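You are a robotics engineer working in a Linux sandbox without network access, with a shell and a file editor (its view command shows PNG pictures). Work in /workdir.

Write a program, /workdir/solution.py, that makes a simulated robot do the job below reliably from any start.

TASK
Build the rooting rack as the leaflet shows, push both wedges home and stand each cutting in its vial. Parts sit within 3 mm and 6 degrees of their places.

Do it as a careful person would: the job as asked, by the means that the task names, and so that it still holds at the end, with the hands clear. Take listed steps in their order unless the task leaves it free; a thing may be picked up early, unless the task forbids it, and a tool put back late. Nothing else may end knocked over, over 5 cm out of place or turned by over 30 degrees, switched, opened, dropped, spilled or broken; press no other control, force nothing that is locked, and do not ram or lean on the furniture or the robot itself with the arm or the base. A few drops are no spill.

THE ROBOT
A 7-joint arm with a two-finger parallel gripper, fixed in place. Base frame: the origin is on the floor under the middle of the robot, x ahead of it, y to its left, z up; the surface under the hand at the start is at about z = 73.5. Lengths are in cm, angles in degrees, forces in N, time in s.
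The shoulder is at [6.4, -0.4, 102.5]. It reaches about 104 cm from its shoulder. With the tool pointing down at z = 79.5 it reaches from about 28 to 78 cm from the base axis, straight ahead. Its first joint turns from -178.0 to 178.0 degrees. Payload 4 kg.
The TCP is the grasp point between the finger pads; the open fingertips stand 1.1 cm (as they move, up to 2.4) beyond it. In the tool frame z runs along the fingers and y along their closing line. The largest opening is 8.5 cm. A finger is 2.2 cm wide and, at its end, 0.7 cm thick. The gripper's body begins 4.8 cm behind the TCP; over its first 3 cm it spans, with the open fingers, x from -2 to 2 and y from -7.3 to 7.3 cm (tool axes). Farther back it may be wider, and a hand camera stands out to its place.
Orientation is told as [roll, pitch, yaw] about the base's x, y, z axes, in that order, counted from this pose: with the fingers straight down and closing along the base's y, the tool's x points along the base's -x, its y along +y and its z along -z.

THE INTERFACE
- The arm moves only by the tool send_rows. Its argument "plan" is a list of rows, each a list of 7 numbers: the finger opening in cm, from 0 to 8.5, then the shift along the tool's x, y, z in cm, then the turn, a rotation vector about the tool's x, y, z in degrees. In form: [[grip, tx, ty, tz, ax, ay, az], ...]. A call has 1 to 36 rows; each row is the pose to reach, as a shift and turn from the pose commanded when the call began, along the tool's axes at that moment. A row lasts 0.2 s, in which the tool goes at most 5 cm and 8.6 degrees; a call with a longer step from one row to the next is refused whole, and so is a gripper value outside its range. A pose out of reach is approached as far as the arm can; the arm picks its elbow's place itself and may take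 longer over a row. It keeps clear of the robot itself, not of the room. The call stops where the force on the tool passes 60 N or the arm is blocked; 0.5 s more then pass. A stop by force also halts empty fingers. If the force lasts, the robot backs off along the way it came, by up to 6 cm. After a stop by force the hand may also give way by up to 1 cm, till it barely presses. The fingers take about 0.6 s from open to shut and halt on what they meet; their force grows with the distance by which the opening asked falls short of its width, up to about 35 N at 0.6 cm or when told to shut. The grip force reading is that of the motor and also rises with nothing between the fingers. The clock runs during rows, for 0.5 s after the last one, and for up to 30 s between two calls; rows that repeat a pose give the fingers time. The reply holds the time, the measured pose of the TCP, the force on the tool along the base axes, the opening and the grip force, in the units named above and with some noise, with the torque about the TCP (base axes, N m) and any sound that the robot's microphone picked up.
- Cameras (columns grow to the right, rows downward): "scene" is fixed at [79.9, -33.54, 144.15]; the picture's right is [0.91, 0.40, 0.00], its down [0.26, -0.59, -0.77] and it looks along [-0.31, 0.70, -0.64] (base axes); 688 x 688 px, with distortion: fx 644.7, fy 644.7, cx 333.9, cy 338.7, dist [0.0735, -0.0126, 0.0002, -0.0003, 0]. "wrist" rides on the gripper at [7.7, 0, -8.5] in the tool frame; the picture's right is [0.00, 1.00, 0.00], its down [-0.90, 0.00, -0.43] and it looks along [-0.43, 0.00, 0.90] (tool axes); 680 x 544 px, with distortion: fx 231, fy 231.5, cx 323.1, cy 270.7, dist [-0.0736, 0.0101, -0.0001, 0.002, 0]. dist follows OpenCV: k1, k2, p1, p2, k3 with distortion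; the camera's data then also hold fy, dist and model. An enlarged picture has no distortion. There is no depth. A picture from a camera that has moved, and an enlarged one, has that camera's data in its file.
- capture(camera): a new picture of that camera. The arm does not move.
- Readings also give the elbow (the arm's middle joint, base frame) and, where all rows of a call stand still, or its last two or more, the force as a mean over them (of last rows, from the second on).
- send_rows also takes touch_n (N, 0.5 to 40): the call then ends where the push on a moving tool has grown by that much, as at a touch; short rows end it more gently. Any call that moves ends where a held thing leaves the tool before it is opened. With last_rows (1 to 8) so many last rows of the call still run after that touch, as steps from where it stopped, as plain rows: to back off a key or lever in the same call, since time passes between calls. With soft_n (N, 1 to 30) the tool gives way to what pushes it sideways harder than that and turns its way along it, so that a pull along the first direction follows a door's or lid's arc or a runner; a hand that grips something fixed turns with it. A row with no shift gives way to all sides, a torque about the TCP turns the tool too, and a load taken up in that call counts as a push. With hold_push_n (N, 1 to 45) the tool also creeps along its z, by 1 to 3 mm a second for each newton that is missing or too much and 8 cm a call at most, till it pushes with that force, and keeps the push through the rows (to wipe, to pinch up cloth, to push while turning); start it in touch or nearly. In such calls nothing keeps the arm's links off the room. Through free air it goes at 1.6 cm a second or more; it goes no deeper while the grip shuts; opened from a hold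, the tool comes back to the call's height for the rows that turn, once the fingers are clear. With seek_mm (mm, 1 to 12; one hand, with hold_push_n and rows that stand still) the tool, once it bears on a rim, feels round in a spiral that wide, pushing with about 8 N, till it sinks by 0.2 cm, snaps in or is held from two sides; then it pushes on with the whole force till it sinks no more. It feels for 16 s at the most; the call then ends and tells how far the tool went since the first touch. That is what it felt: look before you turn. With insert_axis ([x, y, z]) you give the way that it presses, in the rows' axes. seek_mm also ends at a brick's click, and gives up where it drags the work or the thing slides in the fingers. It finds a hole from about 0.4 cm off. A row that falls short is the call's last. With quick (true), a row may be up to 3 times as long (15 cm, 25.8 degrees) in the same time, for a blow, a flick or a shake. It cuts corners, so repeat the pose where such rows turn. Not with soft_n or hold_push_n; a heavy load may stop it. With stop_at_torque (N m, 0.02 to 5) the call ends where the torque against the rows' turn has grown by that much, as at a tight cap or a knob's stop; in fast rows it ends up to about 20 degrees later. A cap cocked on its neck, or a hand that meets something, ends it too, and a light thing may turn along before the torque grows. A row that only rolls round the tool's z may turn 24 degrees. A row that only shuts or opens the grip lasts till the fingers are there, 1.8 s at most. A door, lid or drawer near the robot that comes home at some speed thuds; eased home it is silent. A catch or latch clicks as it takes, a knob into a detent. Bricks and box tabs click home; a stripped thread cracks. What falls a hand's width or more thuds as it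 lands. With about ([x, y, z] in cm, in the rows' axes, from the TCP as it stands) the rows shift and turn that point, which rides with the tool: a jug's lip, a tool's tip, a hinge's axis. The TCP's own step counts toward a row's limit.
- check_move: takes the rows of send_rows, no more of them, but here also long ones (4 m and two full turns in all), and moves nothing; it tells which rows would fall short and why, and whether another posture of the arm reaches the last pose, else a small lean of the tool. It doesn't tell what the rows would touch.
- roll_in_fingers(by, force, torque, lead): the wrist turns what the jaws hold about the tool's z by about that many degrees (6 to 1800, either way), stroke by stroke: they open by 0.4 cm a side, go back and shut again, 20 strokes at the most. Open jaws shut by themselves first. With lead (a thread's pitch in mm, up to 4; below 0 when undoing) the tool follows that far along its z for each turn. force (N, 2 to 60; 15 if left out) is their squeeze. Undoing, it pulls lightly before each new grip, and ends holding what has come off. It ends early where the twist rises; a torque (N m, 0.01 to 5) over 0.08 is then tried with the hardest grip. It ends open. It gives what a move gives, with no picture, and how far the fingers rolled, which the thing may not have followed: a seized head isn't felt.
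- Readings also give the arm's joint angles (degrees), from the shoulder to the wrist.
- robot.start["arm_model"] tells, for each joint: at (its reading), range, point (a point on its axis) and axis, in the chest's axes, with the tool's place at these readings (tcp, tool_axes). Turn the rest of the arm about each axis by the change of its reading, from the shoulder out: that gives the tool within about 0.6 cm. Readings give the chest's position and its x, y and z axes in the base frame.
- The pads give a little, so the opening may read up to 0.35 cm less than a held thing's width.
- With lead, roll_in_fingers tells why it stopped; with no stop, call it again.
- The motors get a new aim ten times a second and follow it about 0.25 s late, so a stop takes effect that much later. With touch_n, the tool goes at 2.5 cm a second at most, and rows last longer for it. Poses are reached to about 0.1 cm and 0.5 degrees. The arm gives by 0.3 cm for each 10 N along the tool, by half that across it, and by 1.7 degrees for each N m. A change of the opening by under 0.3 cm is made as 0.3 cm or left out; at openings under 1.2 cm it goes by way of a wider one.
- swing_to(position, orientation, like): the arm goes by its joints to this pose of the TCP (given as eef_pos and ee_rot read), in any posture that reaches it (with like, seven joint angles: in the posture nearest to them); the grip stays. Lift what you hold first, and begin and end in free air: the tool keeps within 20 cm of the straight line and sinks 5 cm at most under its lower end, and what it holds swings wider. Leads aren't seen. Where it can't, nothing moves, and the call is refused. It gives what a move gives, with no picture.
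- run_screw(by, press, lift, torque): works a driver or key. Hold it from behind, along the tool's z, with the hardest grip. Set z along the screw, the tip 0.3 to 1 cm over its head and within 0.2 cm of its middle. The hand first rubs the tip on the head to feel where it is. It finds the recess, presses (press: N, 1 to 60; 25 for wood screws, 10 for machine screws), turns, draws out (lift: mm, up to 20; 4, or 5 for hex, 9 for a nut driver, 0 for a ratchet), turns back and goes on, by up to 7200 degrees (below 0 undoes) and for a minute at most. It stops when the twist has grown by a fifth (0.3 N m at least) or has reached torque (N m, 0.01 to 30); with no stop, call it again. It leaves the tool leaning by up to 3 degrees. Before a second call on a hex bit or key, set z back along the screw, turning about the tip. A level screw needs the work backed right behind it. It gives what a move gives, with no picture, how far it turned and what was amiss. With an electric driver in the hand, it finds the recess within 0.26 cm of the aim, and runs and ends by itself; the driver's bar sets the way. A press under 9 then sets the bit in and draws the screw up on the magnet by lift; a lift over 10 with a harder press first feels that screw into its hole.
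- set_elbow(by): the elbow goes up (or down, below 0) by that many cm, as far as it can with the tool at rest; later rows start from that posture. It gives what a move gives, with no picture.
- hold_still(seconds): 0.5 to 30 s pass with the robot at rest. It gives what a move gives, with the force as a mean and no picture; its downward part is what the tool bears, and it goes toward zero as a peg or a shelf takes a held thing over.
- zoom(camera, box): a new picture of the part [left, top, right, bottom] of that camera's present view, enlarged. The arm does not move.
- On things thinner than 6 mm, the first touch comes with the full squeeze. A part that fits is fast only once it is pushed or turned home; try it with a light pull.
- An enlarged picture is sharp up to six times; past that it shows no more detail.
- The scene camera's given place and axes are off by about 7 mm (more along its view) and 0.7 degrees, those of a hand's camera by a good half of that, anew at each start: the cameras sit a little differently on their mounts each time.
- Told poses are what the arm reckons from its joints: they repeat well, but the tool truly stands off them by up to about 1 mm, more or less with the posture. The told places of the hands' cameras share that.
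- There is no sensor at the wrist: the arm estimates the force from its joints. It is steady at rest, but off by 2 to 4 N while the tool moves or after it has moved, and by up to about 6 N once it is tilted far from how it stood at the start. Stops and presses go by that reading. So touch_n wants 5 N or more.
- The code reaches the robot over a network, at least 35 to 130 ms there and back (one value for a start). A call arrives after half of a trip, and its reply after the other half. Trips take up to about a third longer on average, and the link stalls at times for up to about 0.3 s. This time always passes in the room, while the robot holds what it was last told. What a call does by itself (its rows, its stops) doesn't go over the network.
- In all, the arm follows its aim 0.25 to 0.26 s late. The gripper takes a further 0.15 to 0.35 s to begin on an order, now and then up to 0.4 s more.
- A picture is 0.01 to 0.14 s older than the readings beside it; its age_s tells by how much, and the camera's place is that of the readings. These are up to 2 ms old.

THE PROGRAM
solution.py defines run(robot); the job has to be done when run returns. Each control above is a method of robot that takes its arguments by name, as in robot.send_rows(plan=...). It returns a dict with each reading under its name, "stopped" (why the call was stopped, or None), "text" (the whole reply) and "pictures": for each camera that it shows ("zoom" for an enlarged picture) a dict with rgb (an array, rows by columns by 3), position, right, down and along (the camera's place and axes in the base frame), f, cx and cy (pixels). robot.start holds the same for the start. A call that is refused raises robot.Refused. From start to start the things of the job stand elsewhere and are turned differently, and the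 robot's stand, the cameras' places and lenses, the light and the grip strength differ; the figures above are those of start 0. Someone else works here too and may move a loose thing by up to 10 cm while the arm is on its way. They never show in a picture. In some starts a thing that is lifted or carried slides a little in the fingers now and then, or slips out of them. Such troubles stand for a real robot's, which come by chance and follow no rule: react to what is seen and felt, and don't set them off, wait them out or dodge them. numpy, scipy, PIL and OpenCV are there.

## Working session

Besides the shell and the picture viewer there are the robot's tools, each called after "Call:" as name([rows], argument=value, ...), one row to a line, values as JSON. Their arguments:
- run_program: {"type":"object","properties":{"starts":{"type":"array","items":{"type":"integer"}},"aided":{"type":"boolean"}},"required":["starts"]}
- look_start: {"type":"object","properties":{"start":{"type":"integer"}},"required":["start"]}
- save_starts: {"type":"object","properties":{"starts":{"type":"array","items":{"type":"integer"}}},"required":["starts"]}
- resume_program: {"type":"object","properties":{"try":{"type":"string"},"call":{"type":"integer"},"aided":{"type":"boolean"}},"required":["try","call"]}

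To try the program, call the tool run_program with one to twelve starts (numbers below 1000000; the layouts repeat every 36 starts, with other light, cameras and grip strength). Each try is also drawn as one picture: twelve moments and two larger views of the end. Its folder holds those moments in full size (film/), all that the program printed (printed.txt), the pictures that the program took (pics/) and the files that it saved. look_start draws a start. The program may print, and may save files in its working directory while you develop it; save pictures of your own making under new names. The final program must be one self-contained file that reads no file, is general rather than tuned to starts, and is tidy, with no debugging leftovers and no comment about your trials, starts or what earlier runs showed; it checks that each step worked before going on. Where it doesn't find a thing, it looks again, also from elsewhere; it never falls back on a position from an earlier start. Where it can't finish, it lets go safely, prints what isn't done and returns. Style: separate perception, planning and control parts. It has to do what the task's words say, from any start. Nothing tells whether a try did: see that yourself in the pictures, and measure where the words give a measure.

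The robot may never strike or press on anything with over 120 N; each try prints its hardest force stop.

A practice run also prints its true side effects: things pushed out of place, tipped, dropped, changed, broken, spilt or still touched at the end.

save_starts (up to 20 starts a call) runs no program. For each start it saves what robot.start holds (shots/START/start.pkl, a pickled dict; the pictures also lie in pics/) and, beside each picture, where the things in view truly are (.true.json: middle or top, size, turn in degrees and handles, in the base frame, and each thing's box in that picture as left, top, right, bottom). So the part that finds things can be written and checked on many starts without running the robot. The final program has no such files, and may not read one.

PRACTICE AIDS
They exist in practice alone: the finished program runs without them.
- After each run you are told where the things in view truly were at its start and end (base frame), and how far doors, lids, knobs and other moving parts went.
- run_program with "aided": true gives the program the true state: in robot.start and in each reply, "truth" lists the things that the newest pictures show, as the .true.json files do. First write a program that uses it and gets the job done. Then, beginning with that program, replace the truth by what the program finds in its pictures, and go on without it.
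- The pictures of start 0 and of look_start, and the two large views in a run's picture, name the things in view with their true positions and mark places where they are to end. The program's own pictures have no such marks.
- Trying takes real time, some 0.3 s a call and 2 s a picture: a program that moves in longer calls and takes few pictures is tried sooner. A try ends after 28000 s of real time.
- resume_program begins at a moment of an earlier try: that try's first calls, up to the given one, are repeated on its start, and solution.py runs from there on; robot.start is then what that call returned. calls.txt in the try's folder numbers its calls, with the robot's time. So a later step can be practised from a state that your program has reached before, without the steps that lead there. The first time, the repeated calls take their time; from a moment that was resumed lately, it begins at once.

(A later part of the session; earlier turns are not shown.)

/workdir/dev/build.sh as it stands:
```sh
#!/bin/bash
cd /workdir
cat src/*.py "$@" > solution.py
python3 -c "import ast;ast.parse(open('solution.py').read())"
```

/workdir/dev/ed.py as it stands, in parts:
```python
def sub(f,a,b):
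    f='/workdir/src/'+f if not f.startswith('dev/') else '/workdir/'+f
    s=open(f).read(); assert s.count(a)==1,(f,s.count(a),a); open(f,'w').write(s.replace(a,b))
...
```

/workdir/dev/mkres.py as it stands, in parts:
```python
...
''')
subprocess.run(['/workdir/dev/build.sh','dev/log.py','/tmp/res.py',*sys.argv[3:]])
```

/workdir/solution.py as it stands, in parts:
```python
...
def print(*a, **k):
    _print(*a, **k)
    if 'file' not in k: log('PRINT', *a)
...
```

```bash
cd /workdir; cat src/60_job.py
```

```text
# ==================================================================================================
# Control: picking, placing and fitting
# ==================================================================================================

TOUCH = 8.0     # N; a push that counts as a touch
SQUEEZE = 1.0   # by so much the opening asked falls short of the width of a hard part

# Where to aim after each miss: along the hand camera's line of sight, which it judges worst,
# and across it.
FEELERS = 0.12 * np.array([(0, 0), (0, 0), (1, 0), (-1, 0), (0, 1), (0, -1)])


def rocked(stroke):
    """Shifts along a stroke that go up and down through the play of a wedge in its slot.

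    A wedge that rubs all the way drags the loose rack along.
    """
    rows = np.arange(29)
    heights = 0.1 * np.cos(np.pi * rows / 3) * np.minimum(1, (28 - rows) / 5)
    return np.outer(np.minimum(1, rows / 21), stroke) + np.outer(heights, Z)


def feed_path(entry):
    """The offsets from its goal that a part passes on its way into a seat."""
    length, out = norm(entry), unit(entry)
    to_go = [length + 0.3]
    if not out[2]:
        return to_go[0] * out + 0.05 * Z + rocked(-to_go[0] * out)
    while to_go[-1] > -0.08:
        is_free = 1.6 < to_go[-1] < length - 0.5
        to_go.append(max(-0.08, to_go[-1] - (0.4 if is_free else 0.12)))
    return np.outer(to_go, out)


class Hand:
    """Carries out transfers, checking each step by sight and touch."""

    def __init__(self, arm, bench, scout, planner):
        self.arm, self.bench, self.scout, self.planner = arm, bench, scout, planner
        self.move = None            # the transfer whose part is in the fingers
        self.target = np.eye(4)     # the tool pose that the hand is making for

    @property
    def load(self):
        return [self.move.part] if self.move else []

    def points(self):
        """The hand and what it holds, in the tool frame."""
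        held = [apply(inv(self.move.grasp), part.kind.shape.skin) for part in self.load]
        return np.vstack([hand_skin(round(self.arm.width, 1)), *held])

    def over(self, tool, posture):
        """The pose raised till hand and load are clear of everything loose, and its posture."""
        tool = shift(max(0, ABOVE_VIALS - apply(tool, self.points())[:, 2].min()) * Z) @ tool
        postures, reached = self.arm.kinematics.follow(tool[None], posture[None])
        return tool if reached[0] else self.arm.kinematics.forward(postures)[0][0], postures[0]

    def rise(self):
        self.arm.glide(self.over(self.arm.aim, self.arm.joints)[0], 3.0)

    def go_over(self, tool, posture, offset=0 * Z):
        self.target = tool
        posture = self.over(shift(offset) @ tool, posture)[1]
        self.arm.travel(posture, self.points(), self.bench.obstacles(*self.load))

    def lower(self, tool):
        """Goes straight to a pose near things; nothing should be met on the way."""
        if self.arm.glide(tool, touch_n=TOUCH) or gap(self.arm.tool, tool)[0] > 0.5:
            raise Hindered("the hand was held up")

    def reach(self, part, grasp, width, posture):
        """Brings the hand to a pose given in a part's frame, looking at the part on the way."""
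        def tool():
            if self.planner.room((part.pose @ grasp)[None], hand_sweep(width), [part])[0] < 0.06:
                raise Setback(f"no room for the fingers at the {part.kind.name}")
            return part.pose @ grasp

        self.arm.grip(width and width + PLAY)
        self.go_over(part.pose @ grasp, posture, 3.5 * Z)
        self.scout.check_around(self.scout.confirm(part), part)
        if self.arm.tool[2, 3] > tool()[2, 3] + 5:
            self.lower(shift(2.5 * Z) @ tool())
            self.scout.confirm(part)
        self.lower(tool())

    def nudge(self, push):
        arm, part = self.arm, push.part
        self.reach(part, push.tool, 0, push.posture)
        arm.glide(shift(push.stroke) @ arm.aim, 0.3, touch_n=6)
        arm.glide(shift(-0.3 * unit(push.stroke)) @ arm.aim)
        part.pose = push.goal
        part.lose()
        self.rise()

    def pick(self, move):
        arm, part = self.arm, move.part
        self.reach(part, move.grasp, move.width, move.pick)
        if part.kind.is_soft:
            arm.grip_gently(move.width)
        else:
            arm.grip(max(0, move.width - SQUEEZE))
        give = 0.9 if part.kind.is_soft else 0.5
        if not (arm.feels_something and -0.3 < move.width - arm.width < give):
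            arm.grip(move.width + PLAY)
            part.lose()
            raise Hindered(f"the {part.kind.name} was not gripped")
        self.move, arm.hold = move, "light" if part.kind.is_soft else "firm"
        part.lose()
        arm.glide(shift(1.5 * Z) @ arm.aim, 0.5)
        self.rise()

    def let_go(self):
        arm, move, self.move = self.arm, self.move, None
        arm.grip(move.width + PLAY)
        arm.glide(arm.aim @ shift(0, 0, -3), 1.0)

    def replan(self):
        """Finds a way on with the grasp that the hand has, or else one to put the load down."""
        self.move = self.planner.onward(self.move) or self.planner.retreat(self.move)

    def give_back(self, reason):
        self.move = self.planner.retreat(self.move)
        raise Setback(f"the {self.move.part.kind.name} {reason}")

    def adopt(self, grasp):
        """Takes over the grasp as it was measured, and plans anew if the load has slid."""
        move = self.move
        if grasp is None:
            self.scout.elusive.add(move.part)
            if move.seat:
                self.give_back("cannot be made out in the fingers")
            return
        (distance, angle), move.grasp = gap(move.grasp, grasp), grasp
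        if distance > 0.5 or angle > 4:
            self.replan()
            raise Setback(f"the {move.part.kind.name} has slid in the fingers")

    def seen_grasp(self):
        region = [apply(self.arm.tool @ inv(self.move.grasp), self.move.part.kind.shape.skin)]
        views = self.scout.sight(region) + self.scout.sight(region, "scene")[1:]
        return self.scout.in_hand(views, self.move)

    def has_load(self):
        """Whether the load is still in the fingers; a light hold is not always felt."""
        return (self.arm.feels_something
                or self.arm.hold == "light" and self.seen_grasp() is not None)

    def set_down(self):
        arm, move = self.arm, self.move
        self.go_over(move.goal @ move.grasp, move.place)
        self.adopt(self.seen_grasp())
        self.lower(shift(2.0 * Z) @ move.goal @ move.grasp)
        arm.glide(move.goal @ move.grasp, 0.2, touch_n=6)
        self.let_go()
        move.part.pose = move.goal
        if move.is_retreat:  # it may not have been held as it seemed
            move.part.lose()
        self.rise()

    def gauge(self, place):
        """Looks at the load at its seat; gives the grasp, the way to go and the line of sight."""
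        arm, move = self.arm, self.move
        views = self.scout.at_rack(move.seat, move.part, arm.tool @ inv(move.grasp))
        grasp = self.scout.in_hand(views, move)
        pose = inv(self.bench.base) @ arm.tool @ inv(move.grasp if grasp is None else grasp)
        return grasp, (pose - place)[:3, 3] @ unit(move.seat.entry), views[0].eye - arm.tool[:3, 3]

    def feed(self, tools, pushes):
        """Follows tool poses till a touch; pushes on down from one that may only be a rub."""
        for _ in range(pushes):
            if not self.arm.trace(tools, touch_n=6):
                return
            below = [tool for tool in tools if tool[2, 3] < self.arm.tool[2, 3] - 0.05]
            if not 2 < len(below) < len(tools) - 1:
                return
            tools = below

    def find_socket(self, place, grasp, to_go):
        """Swings a vial about its hole in the rail till its foot enters the socket.

        Drawn back through the rail, it would lift the frame off the base.
        """
        move, hole = self.move, (RAIL_SEAT + 0.5 - SOCKET_FLOOR) * Z
        for feeler in FEELERS[1:]:
            if to_go < 0.85 or grasp is None or gap(grasp, move.grasp)[1] > 8:
                return
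            move.grasp = grasp
            swung = self.bench.base @ place @ twist([*hole, *15 * feeler, 0]) @ shift(-hole)
            self.feed([swung @ shift(offset) @ grasp for offset in feed_path(to_go * Z)], 3)
            grasp, to_go, _ = self.gauge(place)

    def slide_in(self, place):
        """Feeds the load into its seat, by sight and till a touch."""
        arm, move, entry = self.arm, self.move, self.move.seat.entry
        length, out = norm(entry), unit(entry)

        def tool_at(offset):
            return self.bench.base @ shift(offset) @ place @ move.grasp

        self.lower(tool_at(entry + 0.8 * out + 0.25 * Z))
        grasp, _, sight = self.gauge(place)
        across = unit(np.cross(out, sight))
        for feeler in FEELERS:
            self.adopt(grasp)
            path = feed_path(entry) + feeler @ [np.cross(out, across), across]
            arm.glide(tool_at(path[0]), 0.5)
            self.feed([*map(tool_at, path[1:])], 4 if out[2] else 1)
            grasp, to_go, _ = self.gauge(place)
            if move.part.kind is VIALS and to_go < length - 0.9:
                return self.find_socket(place, grasp, to_go)
            if to_go < (0.45 if out[2] else 0.8):
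                return
            back = self.bench.base[:3, :3] @ out * max(1.5, length + 0.8 - to_go)
            arm.trace([shift(offset) @ arm.aim for offset in rocked(back)])
            grasp, _, _ = self.gauge(place)
        self.give_back("would not go in")

    def fit(self):
        """Takes the load to its seat and lets go of it there."""
        move, seat, part = self.move, self.move.seat, self.move.part
        place = inv(self.bench.base) @ move.goal
        part.hints = part.hints[0], move.goal
        self.go_over(move.goal @ move.grasp, move.place, seat.entry + Z)
        self.adopt(self.seen_grasp())
        self.slide_in(place)
        self.let_go()
        self.scout.check_seated(seat, part, place)
        self.rise()

    def press_home(self, seat, part):
        """Squeezes a started wedge and its cheek together, which leaves the rack where it is."""
        arm, way = self.arm, (part.pose - self.bench.base @ seat.pose)[:3, 3] * (1, 1, 0)
        width = LOCKED + (round(norm(way), 1) if norm(way) > 0.8 else 0.2)
        plan = self.planner.pressing(seat, part, width)
        if plan is None:
            raise Setback("no room for the fingers at the wedge")
        arm.grip(width + PLAY)
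        self.go_over(*plan, -4 * plan[0][:3, 2])
        self.lower(shift(way / 2) @ plan[0])
        arm.glide(plan[0], 0.2)
        arm.grip(LOCKED - SQUEEZE)
        is_home = -0.4 < arm.width - LOCKED < 0.1
        arm.grip(LOCKED + PLAY)
        arm.glide(arm.aim @ shift(0, 0, -4))
        self.scout.check_seated(seat, part, seat.pose)
        if not is_home:
            raise Setback("the wedge did not go home")

    def recover(self, setback=None):
        """Gets the hand back into free air after a setback, and steers clear of the same again."""
        with suppress(Setback):
            if self.move and not self.has_load():
                self.let_go()
            self.rise()
        if isinstance(setback, Hindered):
            self.planner.shunned.append(self.target)
            if self.move:
                self.replan()

    def withdraw(self):
        """Puts down whatever is in the fingers, and takes the hand well away."""
        arm = self.arm
        for _ in range(4):
            with suppress(Setback):
                self.recover()
                if self.move:
                    self.move = self.planner.retreat(self.move)
                    self.set_down()
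                self.go_over(arm.aim, arm.joints, 8 * Z)
                points, solids = self.points(), self.bench.obstacles()
                parked = lookout(arm.kinematics, leaning(*PARKED), points, solids)
                return arm.travel(parked, points, solids)


# ==================================================================================================
# The job
# ==================================================================================================

ATTEMPTS = 24   # transfers and setbacks that one seat may take


class Job:
    def __init__(self, robot):
        self.arm, self.bench, self.seats = Arm(robot), Bench(), []
        self.scout = Scout(self.arm, self.bench)
        self.planner = Planner(self.arm, self.bench)
        self.hand = Hand(self.arm, self.bench, self.scout, self.planner)
        self.unfound = []   # what the last search did not turn up

    def begin(self, seat):
        """Takes up the part that has to move next, or pushes it free."""
        bench = self.bench
        if bench.lost() != self.unfound or not bench.known(seat.kind):
            self.scout.search(is_repeat=bench.lost() == self.unfound)
            self.unfound = bench.lost()
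        for part in bench.known(seat.kind):
            if seat.takes(bench.base, part.pose):
                if seat.kind is WEDGES:
                    self.hand.press_home(seat, part)
                return bench.accept(seat, part)
        move = self.planner.next_move(seat)
        if move is None:
            for part in bench.known(seat.kind):
                part.lose()
            raise Setback(f"no {seat.kind.name} is to be had")
        return self.hand.nudge(move) if isinstance(move, Nudge) else self.hand.pick(move)

    def step(self, seat):
        if not self.hand.move:
            self.begin(seat)
        if self.hand.move:
            self.hand.fit() if self.hand.move.seat else self.hand.set_down()

    def fill(self, seat):
        for _ in range(ATTEMPTS):
            if seat.part:
                return
            try:
                self.step(seat)
            except Setback as setback:
                print(f"{seat.name}: {setback}")
                self.hand.recover(setback)
        if not seat.part:
            raise GiveUp(f"the {seat.name} could not be fitted")

    def complete(self, seats):
        """Fills the seats in their order, and again any that a part has left meanwhile."""
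        for _ in range(5):
            for seat in seats:
                self.fill(seat)
            for seat in seats:
                if seat.kind in (WEDGES, *CUTTINGS.values()) and not self.scout.is_still_in(seat):
                    print(f"{seat.name}: it has worked loose")
                    seat.part.fitted, seat.part = False, None
            if all(seat.part for seat in seats):
                return
        raise GiveUp("the parts will not stay in")

    def build(self):
        self.seats, self.unfound = rack_seats(self.scout.survey()), self.bench.lost()
        self.complete([seat for seat in self.seats if seat.kind in (CHEEKS, SLATES, RAILS, WEDGES)])
        self.complete(self.seats)

    def run(self):
        try:
            self.build()
        except (GiveUp, Setback, self.arm.robot.Refused) as reason:
            print(f"Giving up: {reason}.")
        finally:
            if self.seats:
                self.hand.withdraw()
        undone = ", ".join(seat.name for seat in self.seats if not seat.part) or "nothing"
        print("Not done:", undone if self.seats else "everything")


def run(robot):
    Job(robot).run()
```

```bash
cd /workdir; dev/build.sh; wc -l solution.py; awk 'length>100{print FILENAME": "FNR": "length}' solution.py; grep -n -i -E "debug|truth|todo:|open\(|pickle|imwrite|start [0-9]|trial|print\(" solution.py; python3 -m pyflakes solution.py 2>&1 | head; python3 - <<'E'
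import ast,re,collections
src=open('solution.py').read()
t=ast.parse(src)
names=set()
for n in ast.walk(t):
    if isinstance(n,(ast.FunctionDef,ast.ClassDef)): names.add(n.name)
    elif isinstance(n,ast.Name) and isinstance(n.ctx,ast.Store): names.add(n.id)
    elif isinstance(n,ast.Attribute) and isinstance(n.ctx,ast.Store): names.add(n.attr)
    elif isinstance(n,ast.alias): names.add((n.asname or n.name).split('.')[0])
    elif isinstance(n,ast.arg): names.add(n.arg)
c=collections.Counter(re.findall(r'\w+',src))
print([n for n in names if c[n]<2])
# unused locals / args per function
for f in ast.walk(t):
    if isinstance(f,ast.FunctionDef):
        loads={n.id for n in ast.walk(f) if isinstance(n,ast.Name) and isinstance(n.ctx,ast.Load)}
        stores={n.id for n in ast.walk(f) if isinstance(n,ast.Name) and isinstance(n.ctx,ast.Store)}|{a.arg for a in f.args.args}
        u=stores-loads-{'_','self'}
        if u: print(f.name,u)
# blank lines before section headers
L=src.split('\n')
for i,l in enumerate(L):
    if l.startswith('# ====') and not L[i-1].startswith('#') : print(i+1, repr(L[i-2]), repr(L[i-1]), L[i+1])
print(repr(src[-60:]))
E
```

```text
2433 solution.py
991:        """The distinct poses that do best after some rounds of trial and error."""
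2395:                print(f"{seat.name}: {setback}")
2407:                    print(f"{seat.name}: it has worked loose")
2422:            print(f"Giving up: {reason}.")
2427:        print("Not done:", undone if self.seats else "everything")
python3.13: No module named pyflakes
['__post_init__']
20 'from scipy.spatial.transform import Rotation' '' # Geometry
233 '' '' # The kit and the hand
554 '' '' # Perception: pictures and edge fitting
726 '' '' # Perception: the work board and the wrist camera's true mount
798 '' '' # Perception: finding loose parts
1101 '' '' # Perception: the leaflet
1155 '    runner_up, best = sorted(match, key=match.get)[-2:]' '    return best if match[best] > max(0.85, match[runner_up] + 0.05) else None' # Planning: the arm's postures and paths
1340 '' '' # Planning: grasps and transfers
1686 '' '' # Control
1838 '' '' # Perception with the arm's help: keeping track of the bench
2075 '' '' # Control: picking, placing and fitting
2349 '' '' # The job
'else "everything")\n\n\ndef run(robot):\n    Job(robot).run()\n\n\n'
```

```bash
cd /workdir; cp -r src src_073; printf '\n\n' >> src/26_leaflet.py; python3 - <<'E'
import sys
sys.path.insert(0,'/workdir/dev')
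from ed import *
sub('24_finding.py','after some rounds of trial and error','after some rounds of random search')
p='/workdir/src/60_job.py'
s=open(p).read().rstrip('\n')+'\n'
open(p,'w').write(s)
E
dev/build.sh; tail -5 solution.py; sed -n 1150,1160p solution.py; md5sum solution.py; cp solution.py dev/final_candidate.py; free -m; ps aux --sort=-rss | head -5; df -h /workdir | tail -1
```

```text
        print("Not done:", undone if self.seats else "everything")


def run(robot):
    Job(robot).run()
        return None
    match = {order: pattern(seen) @ pattern([LEAF_HUES[colour] for colour in order])
             for order in itertools.permutations(LEAF_HUES)}
    runner_up, best = sorted(match, key=match.get)[-2:]
    return best if match[best] > max(0.85, match[runner_up] + 0.05) else None


# ==================================================================================================
# Planning: the arm's postures and paths
# ==================================================================================================

5f8c476c9ca6b600d7e8c1d5f9bf5e12  solution.py
               total        used        free      shared  buff/cache   available
Mem:            3984         451        3172          13         656        3533
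Swap:              0           0           0
USER       PID %CPU %MEM    VSZ   RSS TTY      STAT START   TIME COMMAND
root         1  0.6  0.3  69256 15960 ?        S<Ll Dec28   8:15 /process_api --firecracker-init --addr 0.0.0.0:2024 --max-ws-buffer-size 32768 --block-local-connections --log-vsock-port 5002 --control-vsock-port 5001 --listen-vsock-port 2024 --tcp-readiness-only --auth-required
agent    28887  0.0  0.1   7112  4208 ?        R    00:28   0:00 ps aux --sort=-rss
agent      445  0.0  0.0   6052  3516 ?        Ss   Dec28   0:01 bash /dev/fd/3
/dev/vda        252G   32G   50G  39% /
```

Call:
run_program(starts=[26,27,28,29,30,31,32,33,34,35], aided=false)

```text
start 26: the program ran to its end; ended at 1123 s after 779 calls; force stops 0; side effects: none; picture: runs/074_start26/film.png
truly, at the start (base frame, cm): side cheek middle [27.3, 57.0, 79.6], turned -45.0 degrees; locking wedge middle [19.5, 61.0, 75.4], turned 115.0 degrees; side cheek middle [59.1, 25.2, 79.6], turned -45.0 degrees; locking wedge middle [68.1, 9.4, 75.4], turned -127.0 degrees; top rail middle [29.8, 27.7, 76.1], turned -45.0 degrees; rooting vial middle [25.1, 79.8, 74.9], turned 133.0 degrees; tradescantia cutting middle [38.0, 29.9, 75.8], turned -168.0 degrees; rooting vial middle [5.2, 46.7, 79.9], turned 46.0 degrees; pothos cutting middle [51.2, 13.4, 75.8], turned 67.0 degrees; rooting vial middle [53.2, 40.4, 79.9], turned -7.0 degrees; coleus cutting middle [61.7, 18.8, 75.9], turned -116.0 degrees; rooting vial middle [33.6, 59.7, 79.9], turned 27.0 degrees; philodendron cutting middle [56.2, 2.1, 75.8], turned -30.0 degrees; slate sign middle [20.3, 65.5, 76.8], turned -45.0 degrees
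truly, at the end (base frame, cm): side cheek middle [32.4, 49.8, 80.2], turned -45.0 degrees; locking wedge middle [32.3, 50.0, 84.4], turned -45.0 degrees; side cheek middle [52.0, 30.3, 80.2], turned -45.0 degrees; locking wedge middle [52.1, 30.1, 84.4], turned 135.0 degrees; top rail middle [42.2, 40.1, 82.9], turned -45.0 degrees; rooting vial middle [49.1, 33.3, 80.7], turned -8.0 degrees; tradescantia cutting middle [35.5, 46.9, 87.8], turned -157.0 degrees; rooting vial middle [44.4, 37.8, 80.7], turned 46.0 degrees; pothos cutting middle [40.0, 42.3, 87.7], turned -179.0 degrees; rooting vial middle [40.0, 42.3, 80.7], turned 23.0 degrees; coleus cutting middle [44.5, 37.8, 87.7], turned -170.0 degrees; rooting vial middle [35.5, 46.8, 80.7], turned -3.0 degrees; philodendron cutting middle [49.0, 33.3, 87.8], turned -179.0 degrees; slate sign middle [39.8, 37.6, 77.2], turned -45.0 degrees; work board middle [37.1, 34.9, 76.6], turned -45.0 degrees; rooting rack base middle [42.2, 40.1, 75.4], turned -45.0 degrees
vial 4: the vial lies otherwise than it seemed
vial 4: the vial is not where it was
purple cutting: the purple cutting does not sit in its place
Not done: nothing

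start 27: the program ran to its end; ended at 1126 s after 795 calls; force stops 0; side effects: none; picture: runs/074_start27/film.png
truly, at the start (base frame, cm): side cheek middle [13.2, 64.1, 79.6], turned -45.0 degrees; locking wedge middle [-13.2, 62.6, 75.4], turned 150.0 degrees; side cheek middle [45.0, 32.3, 79.6], turned -45.0 degrees; locking wedge middle [50.0, 15.6, 75.4], turned -145.0 degrees; top rail middle [15.7, 34.8, 76.1], turned -45.0 degrees; rooting vial middle [23.8, 39.6, 79.9], turned 125.0 degrees; tradescantia cutting middle [35.8, 25.9, 75.8], turned -172.0 degrees; rooting vial middle [-6.7, 49.1, 79.9], turned 58.0 degrees; pothos cutting middle [35.8, 11.2, 75.8], turned -145.0 degrees; rooting vial middle [11.6, 50.5, 79.9], turned -32.0 degrees; coleus cutting middle [53.1, 35.0, 75.7], turned 84.0 degrees; rooting vial middle [-2.8, 64.9, 79.9], turned -102.0 degrees; philodendron cutting middle [42.5, 14.0, 75.8], turned -173.0 degrees; slate sign middle [6.1, 72.6, 76.8], turned -45.0 degrees
truly, at the end (base frame, cm): side cheek middle [18.3, 57.0, 80.2], turned -45.0 degrees; locking wedge middle [18.1, 57.2, 84.4], turned -45.0 degrees; side cheek middle [37.9, 37.4, 80.2], turned -45.0 degrees; locking wedge middle [38.0, 37.3, 84.4], turned 135.0 degrees; top rail middle [28.1, 47.2, 82.9], turned -45.0 degrees; rooting vial middle [30.4, 44.9, 80.7], turned 125.0 degrees; tradescantia cutting middle [21.3, 54.0, 87.8], turned -129.0 degrees; rooting vial middle [25.8, 49.5, 80.7], turned 57.0 degrees; pothos cutting middle [25.8, 49.5, 87.7], turned -120.0 degrees; rooting vial middle [21.3, 54.0, 80.7], turned -32.0 degrees; coleus cutting middle [30.4, 44.9, 87.7], turned -141.0 degrees; rooting vial middle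 [34.9, 40.4, 80.7], turned -103.0 degrees; philodendron cutting middle [34.9, 40.4, 87.8], turned -134.0 degrees; slate sign middle [25.6, 44.7, 77.2], turned -45.0 degrees; work board middle [22.9, 42.0, 76.6], turned -45.0 degrees; rooting rack base middle [28.1, 47.2, 75.4], turned -45.0 degrees
right wedge: the wedge is not where it was
Not done: nothing

start 28: the program ran to its end; ended at 1732 s after 1095 calls; force stops 0; side effects: none; picture: runs/074_start28/film.png
truly, at the start (base frame, cm): side cheek middle [27.3, 57.0, 79.6], turned -45.0 degrees; locking wedge middle [3.8, 50.0, 75.4], turned -39.0 degrees; side cheek middle [59.1, 25.2, 79.6], turned -45.0 degrees; locking wedge middle [18.8, 46.9, 75.4], turned -64.0 degrees; top rail middle [29.8, 27.7, 76.1], turned -45.0 degrees; rooting vial middle [21.6, 70.9, 79.9], turned -100.0 degrees; tradescantia cutting middle [65.6, 15.6, 75.8], turned -4.0 degrees; rooting vial middle [20.1, 55.4, 79.9], turned -13.0 degrees; pothos cutting middle [44.4, 24.9, 75.8], turned -151.0 degrees; rooting vial middle [10.9, 63.9, 79.9], turned 45.0 degrees; coleus cutting middle [56.2, 2.2, 75.9], turned -42.0 degrees; rooting vial middle [12.7, 39.0, 79.9], turned -121.0 degrees; philodendron cutting middle [58.0, 0.2, 75.8], turned 131.0 degrees; slate sign middle [20.3, 65.5, 76.8], turned -45.0 degrees; work board middle [37.1, 34.9, 76.6], turned -45.0 degrees; rooting rack base middle [42.2, 40.1, 75.4], turned -45.0 degrees
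truly, at the end (base frame, cm): side cheek middle [32.5, 49.8, 80.2], turned -45.0 degrees; locking wedge middle [52.1, 30.1, 84.4], turned 135.0 degrees; side cheek middle [51.9, 30.3, 80.2], turned -45.0 degrees; locking wedge middle [32.3, 50.0, 84.4], turned -45.0 degrees; top rail middle [42.2, 40.1, 82.9], turned -45.0 degrees; rooting vial middle [44.5, 37.8, 80.7], turned -100.0 degrees; tradescantia cutting middle [35.5, 46.8, 87.8], turned 83.0 degrees; rooting vial middle [35.4, 46.9, 80.7], turned -42.0 degrees; pothos cutting middle [40.0, 42.4, 87.7], turned -135.0 degrees; rooting vial middle [49.0, 33.3, 80.7], turned -45.0 degrees; coleus cutting middle [56.2, 2.1, 75.9], turned -44.0 degrees; rooting vial middle [40.0, 42.3, 80.7], turned -121.0 degrees; philodendron cutting middle [58.1, 0.2, 75.8], turned 131.0 degrees; slate sign middle [39.7, 37.6, 77.2], turned -45.0 degrees; work board middle [37.1, 34.9, 76.6], turned -45.0 degrees; rooting rack base middle [42.2, 40.1, 75.4], turned -45.0 degrees
red cutting: no red cutting is to be had
red cutting: no red cutting is to be had
red cutting: no red cutting is to be had
red cutting: no red cutting is to be had
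red cutting: no red cutting is to be had
red cutting: no red cutting is to be had
red cutting: no red cutting is to be had
red cutting: no red cutting is to be had
red cutting: no red cutting is to be had
red cutting: no red cutting is to be had
red cutting: no red cutting is to be had
red cutting: no red cutting is to be had
red cutting: no red cutting is to be had
red cutting: no red cutting is to be had
red cutting: no red cutting is to be had
red cutting: no red cutting is to be had
red cutting: no red cutting is to be had
red cutting: no red cutting is to be had
red cutting: no red cutting is to be had
red cutting: no red cutting is to be had
red cutting: no red cutting is to be had
red cutting: no red cutting is to be had
red cutting: no red cutting is to be had
red cutting: no red cutting is to be had
Giving up: the red cutting could not be fitted.
Not done: red cutting, yellow cutting

start 29: the program ran to its end; ended at 925 s after 683 calls; force stops 0; side effects: none; picture: runs/074_start29/film.png
truly, at the start (base frame, cm): side cheek middle [41.5, 57.0, 79.6], turned -45.0 degrees; locking wedge middle [61.3, 46.3, 75.4], turned -53.0 degrees; side cheek middle [73.3, 25.2, 79.6], turned -45.0 degrees; locking wedge middle [54.8, 26.5, 75.4], turned -52.0 degrees; top rail middle [43.9, 27.7, 76.1], turned -45.0 degrees; rooting vial middle [21.6, 45.3, 79.9], turned 51.0 degrees; tradescantia cutting middle [68.3, -2.9, 75.8], turned 34.0 degrees; rooting vial middle [30.1, 72.3, 79.9], turned -120.0 degrees; pothos cutting middle [61.3, 19.4, 75.8], turned -160.0 degrees; rooting vial middle [14.8, 54.5, 79.9], turned -67.0 degrees; coleus cutting middle [79.7, 15.3, 75.8], turned -115.0 degrees; rooting vial middle [36.2,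 70.7, 79.9], turned 138.0 degrees; philodendron cutting middle [76.6, 5.1, 75.8], turned -146.0 degrees; slate sign middle [34.4, 65.5, 76.8], turned -45.0 degrees; work board middle [51.2, 34.9, 76.6], turned -45.0 degrees; rooting rack base middle [56.3, 40.1, 75.4], turned -45.0 degrees
truly, at the end (base frame, cm): side cheek middle [46.6, 49.8, 80.2], turned -45.0 degrees; locking wedge middle [46.5, 50.0, 84.4], turned -45.0 degrees; side cheek middle [66.1, 30.3, 80.2], turned -45.0 degrees; locking wedge middle [66.3, 30.1, 84.4], turned 135.0 degrees; top rail middle [56.4, 40.0, 82.9], turned -45.0 degrees; rooting vial middle [54.0, 42.3, 80.7], turned -9.0 degrees; tradescantia cutting middle [49.6, 46.8, 87.8], turned 84.0 degrees; rooting vial middle [58.6, 37.8, 80.7], turned -165.0 degrees; pothos cutting middle [54.1, 42.2, 87.7], turned -164.0 degrees; rooting vial middle [63.2, 33.3, 80.7], turned -152.0 degrees; coleus cutting middle [58.7, 37.7, 87.7], turned 154.0 degrees; rooting vial middle [49.5, 46.9, 80.7], turned 142.0 degrees; philodendron cutting middle [63.1, 33.3, 87.8], turned -161.0 degrees; slate sign middle [53.9, 37.6, 77.2], turned -45.0 degrees; work board middle [51.2, 34.9, 76.6], turned -45.0 degrees; rooting rack base middle [56.3, 40.1, 75.4], turned -45.0 degrees
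right wedge: the wedge lies otherwise than it seemed
right wedge: the wedge is not where it was
Not done: nothing

start 30: the program ran to its end; ended at 956 s after 690 calls; force stops 0; side effects: none; picture: runs/074_start30/film.png
truly, at the start (base frame, cm): side cheek middle [64.6, 11.0, 79.6], turned -90.0 degrees; locking wedge middle [52.5, -30.3, 75.4], turned -64.0 degrees; side cheek middle [64.7, -34.0, 79.6], turned -90.0 degrees; locking wedge middle [71.1, -14.2, 75.4], turned -51.0 degrees; top rail middle [45.7, -11.5, 76.1], turned -90.0 degrees; rooting vial middle [58.4, 16.8, 79.9], turned 113.0 degrees; tradescantia cutting middle [66.9, -44.0, 75.8], turned -83.0 degrees; rooting vial middle [51.9, 24.7, 79.9], turned 140.0 degrees; pothos cutting middle [40.0, -45.8, 75.8], turned 24.0 degrees; rooting vial middle [52.7, 14.5, 79.9], turned 77.0 degrees; coleus cutting middle [69.3, -38.4, 75.8], turned -85.0 degrees; rooting vial middle [46.5, 27.0, 79.9], turned -142.0 degrees; philodendron cutting middle [58.7, -45.4, 75.8], turned 167.0 degrees; slate sign middle [65.6, 22.0, 76.8], turned -90.0 degrees; work board middle [55.9, -11.5, 76.6], turned -90.0 degrees; rooting rack base middle [63.2, -11.5, 75.4], turned -90.0 degrees
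truly, at the end (base frame, cm): side cheek middle [63.2, 2.3, 80.2], turned -90.0 degrees; locking wedge middle [63.2, -25.4, 84.4], turned 90.0 degrees; side cheek middle [63.2, -25.2, 80.2], turned -90.0 degrees; locking wedge middle [63.2, 2.6, 84.4], turned -90.0 degrees; top rail middle [63.2, -11.5, 82.9], turned -90.0 degrees; rooting vial middle [63.2, -1.9, 80.7], turned 112.0 degrees; tradescantia cutting middle [63.2, -1.8, 87.8], turned 6.0 degrees; rooting vial middle [63.2, -14.7, 80.7], turned 140.0 degrees; pothos cutting middle [63.3, -8.3, 87.7], turned 135.0 degrees; rooting vial middle [63.3, -8.3, 80.7], turned 76.0 degrees; coleus cutting middle [63.3, -14.7, 87.7], turned 109.0 degrees; rooting vial middle [63.2, -21.1, 80.7], turned -141.0 degrees; philodendron cutting middle [63.2, -21.1, 87.8], turned 151.0 degrees; slate sign middle [59.7, -11.5, 77.2], turned -90.0 degrees; work board middle [55.9, -11.5, 76.6], turned -90.0 degrees; rooting rack base middle [63.2, -11.5, 75.4], turned -90.0 degrees
Not done: nothing

start 31: the program ran to its end; ended at 2239 s after 1312 calls; force stops 0; side effects: none; picture: runs/074_start31/film.png
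truly, at the start (base frame, cm): side cheek middle [20.3, 57.0, 79.6], turned -45.0 degrees; locking wedge middle [15.1, 28.5, 75.4], turned 128.0 degrees; side cheek middle [52.1, 25.2, 79.6], turned -45.0 degrees; locking wedge middle [36.2, 24.8, 75.4], turned 135.0 degrees; top rail middle [22.7, 27.7, 76.1], turned -45.0 degrees; rooting vial middle [24.3, 35.7, 79.9], turned -134.0 degrees; tradescantia cutting middle [65.3, 21.8, 75.7], turned 75.0 degrees; rooting vial middle [4.7, 52.6, 79.9], turned -18.0 degrees; pothos cutting middle [54.1, 19.7, 75.8], turned 148.0 degrees; rooting vial middle [12.5, 84.9, 74.9], turned -44.0 degrees; coleus cutting middle [46.4, 18.2, 81.3], turned -45.0 degrees; rooting vial middle [6.6, 72.6, 79.9], turned 81.0 degrees; philodendron cutting middle [48.4, -1.4, 75.8], turned -20.0 degrees; slate sign middle [13.2, 65.5, 76.8], turned -45.0 degrees; rooting rack base middle [35.1, 40.1, 75.4], turned -45.0 degrees; work board middle [30.0, 34.9, 76.6], turned -45.0 degrees
truly, at the end (base frame, cm): side cheek middle [25.3, 49.8, 80.2], turned -45.0 degrees; locking wedge middle [25.2, 49.9, 84.4], turned -45.0 degrees; side cheek middle [44.9, 30.3, 80.2], turned -45.0 degrees; locking wedge middle [45.0, 30.2, 84.4], turned 135.0 degrees; top rail middle [35.1, 40.1, 82.9], turned -45.0 degrees; rooting vial middle [28.3, 46.8, 80.7], turned -113.0 degrees; tradescantia cutting middle [28.3, 46.8, 87.8], turned 48.0 degrees; rooting vial middle [32.8, 42.3, 80.7], turned -30.0 degrees; pothos cutting middle [32.8, 42.4, 87.7], turned -134.0 degrees; rooting vial middle [41.9, 33.3, 80.7], turned -133.0 degrees; coleus cutting middle [46.4, 18.2, 81.3], turned -45.0 degrees; rooting vial middle [37.3, 37.8, 80.7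], turned 81.0 degrees; philodendron cutting middle [48.4, -1.5, 75.8], turned -20.0 degrees; slate sign middle [32.7, 37.6, 77.2], turned -45.0 degrees; work board middle [30.0, 34.9, 76.6], turned -45.0 degrees; rooting rack base middle [35.1, 40.1, 75.4], turned -45.0 degrees
left wedge: it has worked loose
vial 2: the vial has slid in the fingers
red cutting: no red cutting is to be had
red cutting: no red cutting is to be had
red cutting: no red cutting is to be had
red cutting: no red cutting is to be had
red cutting: no red cutting is to be had
red cutting: no red cutting is to be had
red cutting: no red cutting is to be had
red cutting: no red cutting is to be had
red cutting: no red cutting is to be had
red cutting: no red cutting is to be had
red cutting: no red cutting is to be had
red cutting: no red cutting is to be had
red cutting: no red cutting is to be had
red cutting: no red cutting is to be had
red cutting: no red cutting is to be had
red cutting: no red cutting is to be had
red cutting: no red cutting is to be had
red cutting: no red cutting is to be had
red cutting: no red cutting is to be had
red cutting: no red cutting is to be had
red cutting: no red cutting is to be had
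red cutting: no red cutting is to be had
red cutting: no red cutting is to be had
red cutting: no red cutting is to be had
Giving up: the red cutting could not be fitted.
Not done: red cutting, yellow cutting

start 32: the program ran to its end; ended at 1135 s after 774 calls; force stops 0; side effects: none; picture: runs/074_start32/film.png
truly, at the start (base frame, cm): side cheek middle [34.4, 42.9, 79.6], turned -45.0 degrees; locking wedge middle [28.1, 41.3, 75.4], turned -142.0 degrees; side cheek middle [66.2, 11.1, 79.6], turned -45.0 degrees; locking wedge middle [50.4, 36.3, 75.4], turned -15.0 degrees; top rail middle [36.9, 13.5, 76.1], turned -45.0 degrees; rooting vial middle [42.3, 18.4, 79.9], turned -44.0 degrees; tradescantia cutting middle [71.6, 8.6, 75.8], turned 109.0 degrees; rooting vial middle [23.4, 60.2, 79.9], turned 106.0 degrees; pothos cutting middle [51.8, -5.9, 75.8], turned -136.0 degrees; rooting vial middle [31.0, 55.1, 79.9], turned 25.0 degrees; coleus cutting middle [72.7, 0.4, 75.8], turned 37.0 degrees; rooting vial middle [29.4, 30.3, 79.9], turned 96.0 degrees; philodendron cutting middle [63.6, -9.0, 75.8], turned 163.0 degrees; slate sign middle [27.3, 51.4, 76.8], turned -45.0 degrees; work board middle [44.1, 20.8, 76.6], turned -45.0 degrees; rooting rack base middle [49.3, 25.9, 75.4], turned -45.0 degrees
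truly, at the end (base frame, cm): side cheek middle [39.5, 35.7, 80.2], turned -45.0 degrees; locking wedge middle [39.3, 35.8, 84.4], turned -45.0 degrees; side cheek middle [59.0, 16.2, 80.2], turned -45.0 degrees; locking wedge middle [59.2, 16.1, 84.4], turned 135.0 degrees; top rail middle [49.3, 25.9, 82.9], turned -45.0 degrees; rooting vial middle [47.0, 28.2, 80.7], turned -29.0 degrees; tradescantia cutting middle [42.4, 32.7, 87.8], turned 54.0 degrees; rooting vial middle [56.1, 19.2, 80.7], turned 107.0 degrees; pothos cutting middle [47.1, 28.2, 87.7], turned -149.0 degrees; rooting vial middle [51.6, 23.7, 80.7], turned -47.0 degrees; coleus cutting middle [51.6, 23.7, 87.7], turned -159.0 degrees; rooting vial middle [42.5, 32.7, 80.7], turned 66.0 degrees; philodendron cutting middle [56.1, 19.1, 87.8], turned -164.0 degrees; slate sign middle [46.8, 23.4, 77.2], turned -45.0 degrees; work board middle [44.1, 20.8, 76.6], turned -45.0 degrees; rooting rack base middle [49.3, 25.9, 75.4], turned -45.0 degrees
vial 3: the vial is not where it was
Not done: nothing

start 33: the program ran to its end; ended at 1057 s after 783 calls; force stops 0; side effects: none; picture: runs/074_start33/film.png
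truly, at the start (base frame, cm): side cheek middle [59.6, 41.0, 79.6], turned -90.0 degrees; locking wedge middle [56.6, 53.6, 75.4], turned -9.0 degrees; side cheek middle [59.7, -4.0, 79.6], turned -90.0 degrees; locking wedge middle [65.8, -1.3, 75.4], turned 135.0 degrees; top rail middle [40.6, 18.5, 76.1], turned -90.0 degrees; rooting vial middle [63.1, 59.7, 79.9], turned 114.0 degrees; tradescantia cutting middle [50.9, -20.2, 75.8], turned 119.0 degrees; rooting vial middle [50.9, 53.3, 79.9], turned -115.0 degrees; pothos cutting middle [39.7, -20.7, 75.8], turned 165.0 degrees; rooting vial middle [46.3, 19.8, 79.9], turned 93.0 degrees; coleus cutting middle [57.9, -11.3, 75.8], turned -119.0 degrees; rooting vial middle [53.7, 60.1, 79.9], turned 65.0 degrees; philodendron cutting middle [46.4, -12.4, 75.8], turned 10.0 degrees; slate sign middle [60.6, 52.0, 76.8], turned -90.0 degrees
truly, at the end (base frame, cm): side cheek middle [58.2, 32.3, 80.2], turned -90.0 degrees; locking wedge middle [58.2, 32.5, 84.4], turned -90.0 degrees; side cheek middle [58.1, 4.7, 80.2], turned -90.0 degrees; locking wedge middle [58.1, 4.5, 84.4], turned 90.0 degrees; top rail middle [58.2, 18.5, 82.9], turned -90.0 degrees; rooting vial middle [58.1, 8.9, 80.7], turned 54.0 degrees; tradescantia cutting middle [58.2, 28.1, 87.8], turned -156.0 degrees; rooting vial middle [58.2, 21.7, 80.7], turned -178.0 degrees; pothos cutting middle [58.2, 21.7, 87.7], turned 166.0 degrees; rooting vial middle [58.2, 28.1, 80.7], turned 63.0 degrees; coleus cutting middle [58.2, 15.2, 87.7], turned 169.0 degrees; rooting vial middle [58.1, 15.3, 80.7], turned -40.0 degrees; philodendron cutting middle [58.2, 8.9, 87.8], turned 152.0 degrees; slate sign middle [54.7, 18.5,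 77.2], turned -90.0 degrees; work board middle [50.9, 18.5, 76.6], turned -90.0 degrees; rooting rack base middle [58.2, 18.5, 75.4], turned -90.0 degrees
right wedge: the wedge lies otherwise than it seemed
left wedge: it has worked loose
Not done: nothing

start 34: the program ran to its end; ended at 1190 s after 854 calls; force stops 0; side effects: none; picture: runs/074_start34/film.png
truly, at the start (base frame, cm): side cheek middle [34.4, 50.0, 79.6], turned -45.0 degrees; locking wedge middle [59.3, 33.6, 75.4], turned -50.0 degrees; side cheek middle [66.2, 18.1, 79.6], turned -45.0 degrees; locking wedge middle [49.2, 3.0, 75.4], turned -150.0 degrees; top rail middle [36.9, 20.6, 76.1], turned -45.0 degrees; rooting vial middle [18.5, 62.2, 79.9], turned 148.0 degrees; tradescantia cutting middle [53.3, -2.4, 75.8], turned -140.0 degrees; rooting vial middle [17.3, 35.9, 79.9], turned 42.0 degrees; pothos cutting middle [70.6, -2.8, 75.8], turned -178.0 degrees; rooting vial middle [50.9, 20.5, 79.9], turned 141.0 degrees; coleus cutting middle [64.8, 9.4, 75.8], turned -44.0 degrees; rooting vial middle [23.3, 57.1, 79.9], turned 171.0 degrees; philodendron cutting middle [56.9, 8.2, 75.8], turned -144.0 degrees; slate sign middle [27.3, 58.4, 76.8], turned -45.0 degrees; work board middle [44.1, 27.9, 76.6], turned -45.0 degrees; rooting rack base middle [49.3, 33.0, 75.4], turned -45.0 degrees
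truly, at the end (base frame, cm): side cheek middle [39.5, 42.8, 80.2], turned -45.0 degrees; locking wedge middle [59.1, 23.1, 84.4], turned 135.0 degrees; side cheek middle [59.0, 23.2, 80.2], turned -45.0 degrees; locking wedge middle [39.3, 42.9, 84.4], turned -45.0 degrees; top rail middle [49.2, 33.0, 82.9], turned -45.0 degrees; rooting vial middle [56.0, 26.2, 80.7], turned 58.0 degrees; tradescantia cutting middle [42.4, 39.8, 87.8], turned -171.0 degrees; rooting vial middle [47.0, 35.2, 80.7], turned 42.0 degrees; pothos cutting middle [47.0, 35.3, 87.7], turned -149.0 degrees; rooting vial middle [42.4, 39.8, 80.7], turned 141.0 degrees; coleus cutting middle [51.6, 30.7, 87.7], turned 170.0 degrees; rooting vial middle [51.5, 30.7, 80.7], turned 96.0 degrees; philodendron cutting middle [56.1, 26.3, 87.8], turned -163.0 degrees; slate sign middle [46.8, 30.5, 77.2], turned -45.0 degrees; work board middle [44.1, 27.9, 76.6], turned -45.0 degrees; rooting rack base middle [49.3, 33.0, 75.4], turned -45.0 degrees
vial 3: something close by is not where it was
yellow cutting: the arm was stopped in row 2: the held thing left the tool; the commanded pose is now the measured one
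yellow cutting: the yellow cutting cannot be made out in the fingers
Not done: nothing

start 35: the program ran to its end; ended at 920 s after 709 calls; force stops 0; side effects: none; picture: runs/074_start35/film.png
truly, at the start (base frame, cm): side cheek middle [27.3, 64.1, 79.6], turned -45.0 degrees; locking wedge middle [10.6, 65.3, 75.4], turned -33.0 degrees; side cheek middle [59.1, 32.3, 79.6], turned -45.0 degrees; locking wedge middle [32.4, 42.0, 75.4], turned 83.0 degrees; top rail middle [29.8, 34.8, 76.1], turned -45.0 degrees; rooting vial middle [38.5, 61.9, 79.9], turned 179.0 degrees; tradescantia cutting middle [63.0, 12.5, 75.8], turned 70.0 degrees; rooting vial middle [41.7, 58.3, 79.9], turned 121.0 degrees; pothos cutting middle [67.6, 21.3, 75.8], turned 10.0 degrees; rooting vial middle [16.8, 55.4, 79.9], turned -10.0 degrees; coleus cutting middle [40.6, 32.8, 75.8], turned -158.0 degrees; rooting vial middle [21.3, 64.6, 79.9], turned -103.0 degrees; philodendron cutting middle [44.1, 32.6, 75.8], turned -159.0 degrees; slate sign middle [20.3, 72.6, 76.8], turned -45.0 degrees; work board middle [37.1, 42.0, 76.6], turned -45.0 degrees; rooting rack base middle [42.2, 47.1, 75.4], turned -45.0 degrees
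truly, at the end (base frame, cm): side cheek middle [32.5, 56.9, 80.2], turned -45.0 degrees; locking wedge middle [52.1, 37.2, 84.4], turned 134.0 degrees; side cheek middle [51.9, 37.4, 80.2], turned -45.0 degrees; locking wedge middle [32.3, 57.1, 84.4], turned -45.0 degrees; top rail middle [42.2, 47.1, 82.9], turned -45.0 degrees; rooting vial middle [40.0, 49.5, 80.7], turned -166.0 degrees; tradescantia cutting middle [35.5, 53.9, 87.8], turned 85.0 degrees; rooting vial middle [35.5, 53.9, 80.7], turned 137.0 degrees; pothos cutting middle [40.0, 49.5, 87.7], turned -177.0 degrees; rooting vial middle [44.4, 44.9, 80.7], turned -10.0 degrees; coleus cutting middle [44.5, 44.9, 87.7], turned -161.0 degrees; rooting vial middle [49.0, 40.3, 80.7], turned -103.0 degrees; philodendron cutting middle [49.0, 40.4, 87.8], turned -149.0 degrees; slate sign middle [39.7, 44.7, 77.2], turned -45.0 degrees; work board middle [37.1, 42.0, 76.6], turned -45.0 degrees; rooting rack base middle [42.2, 47.2, 75.4], turned -45.0 degrees
left cheek: the cheek has slid in the fingers
right wedge: the wedge lies otherwise than it seemed
vial 4: the vial does not sit in its place
Not done: nothing
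```

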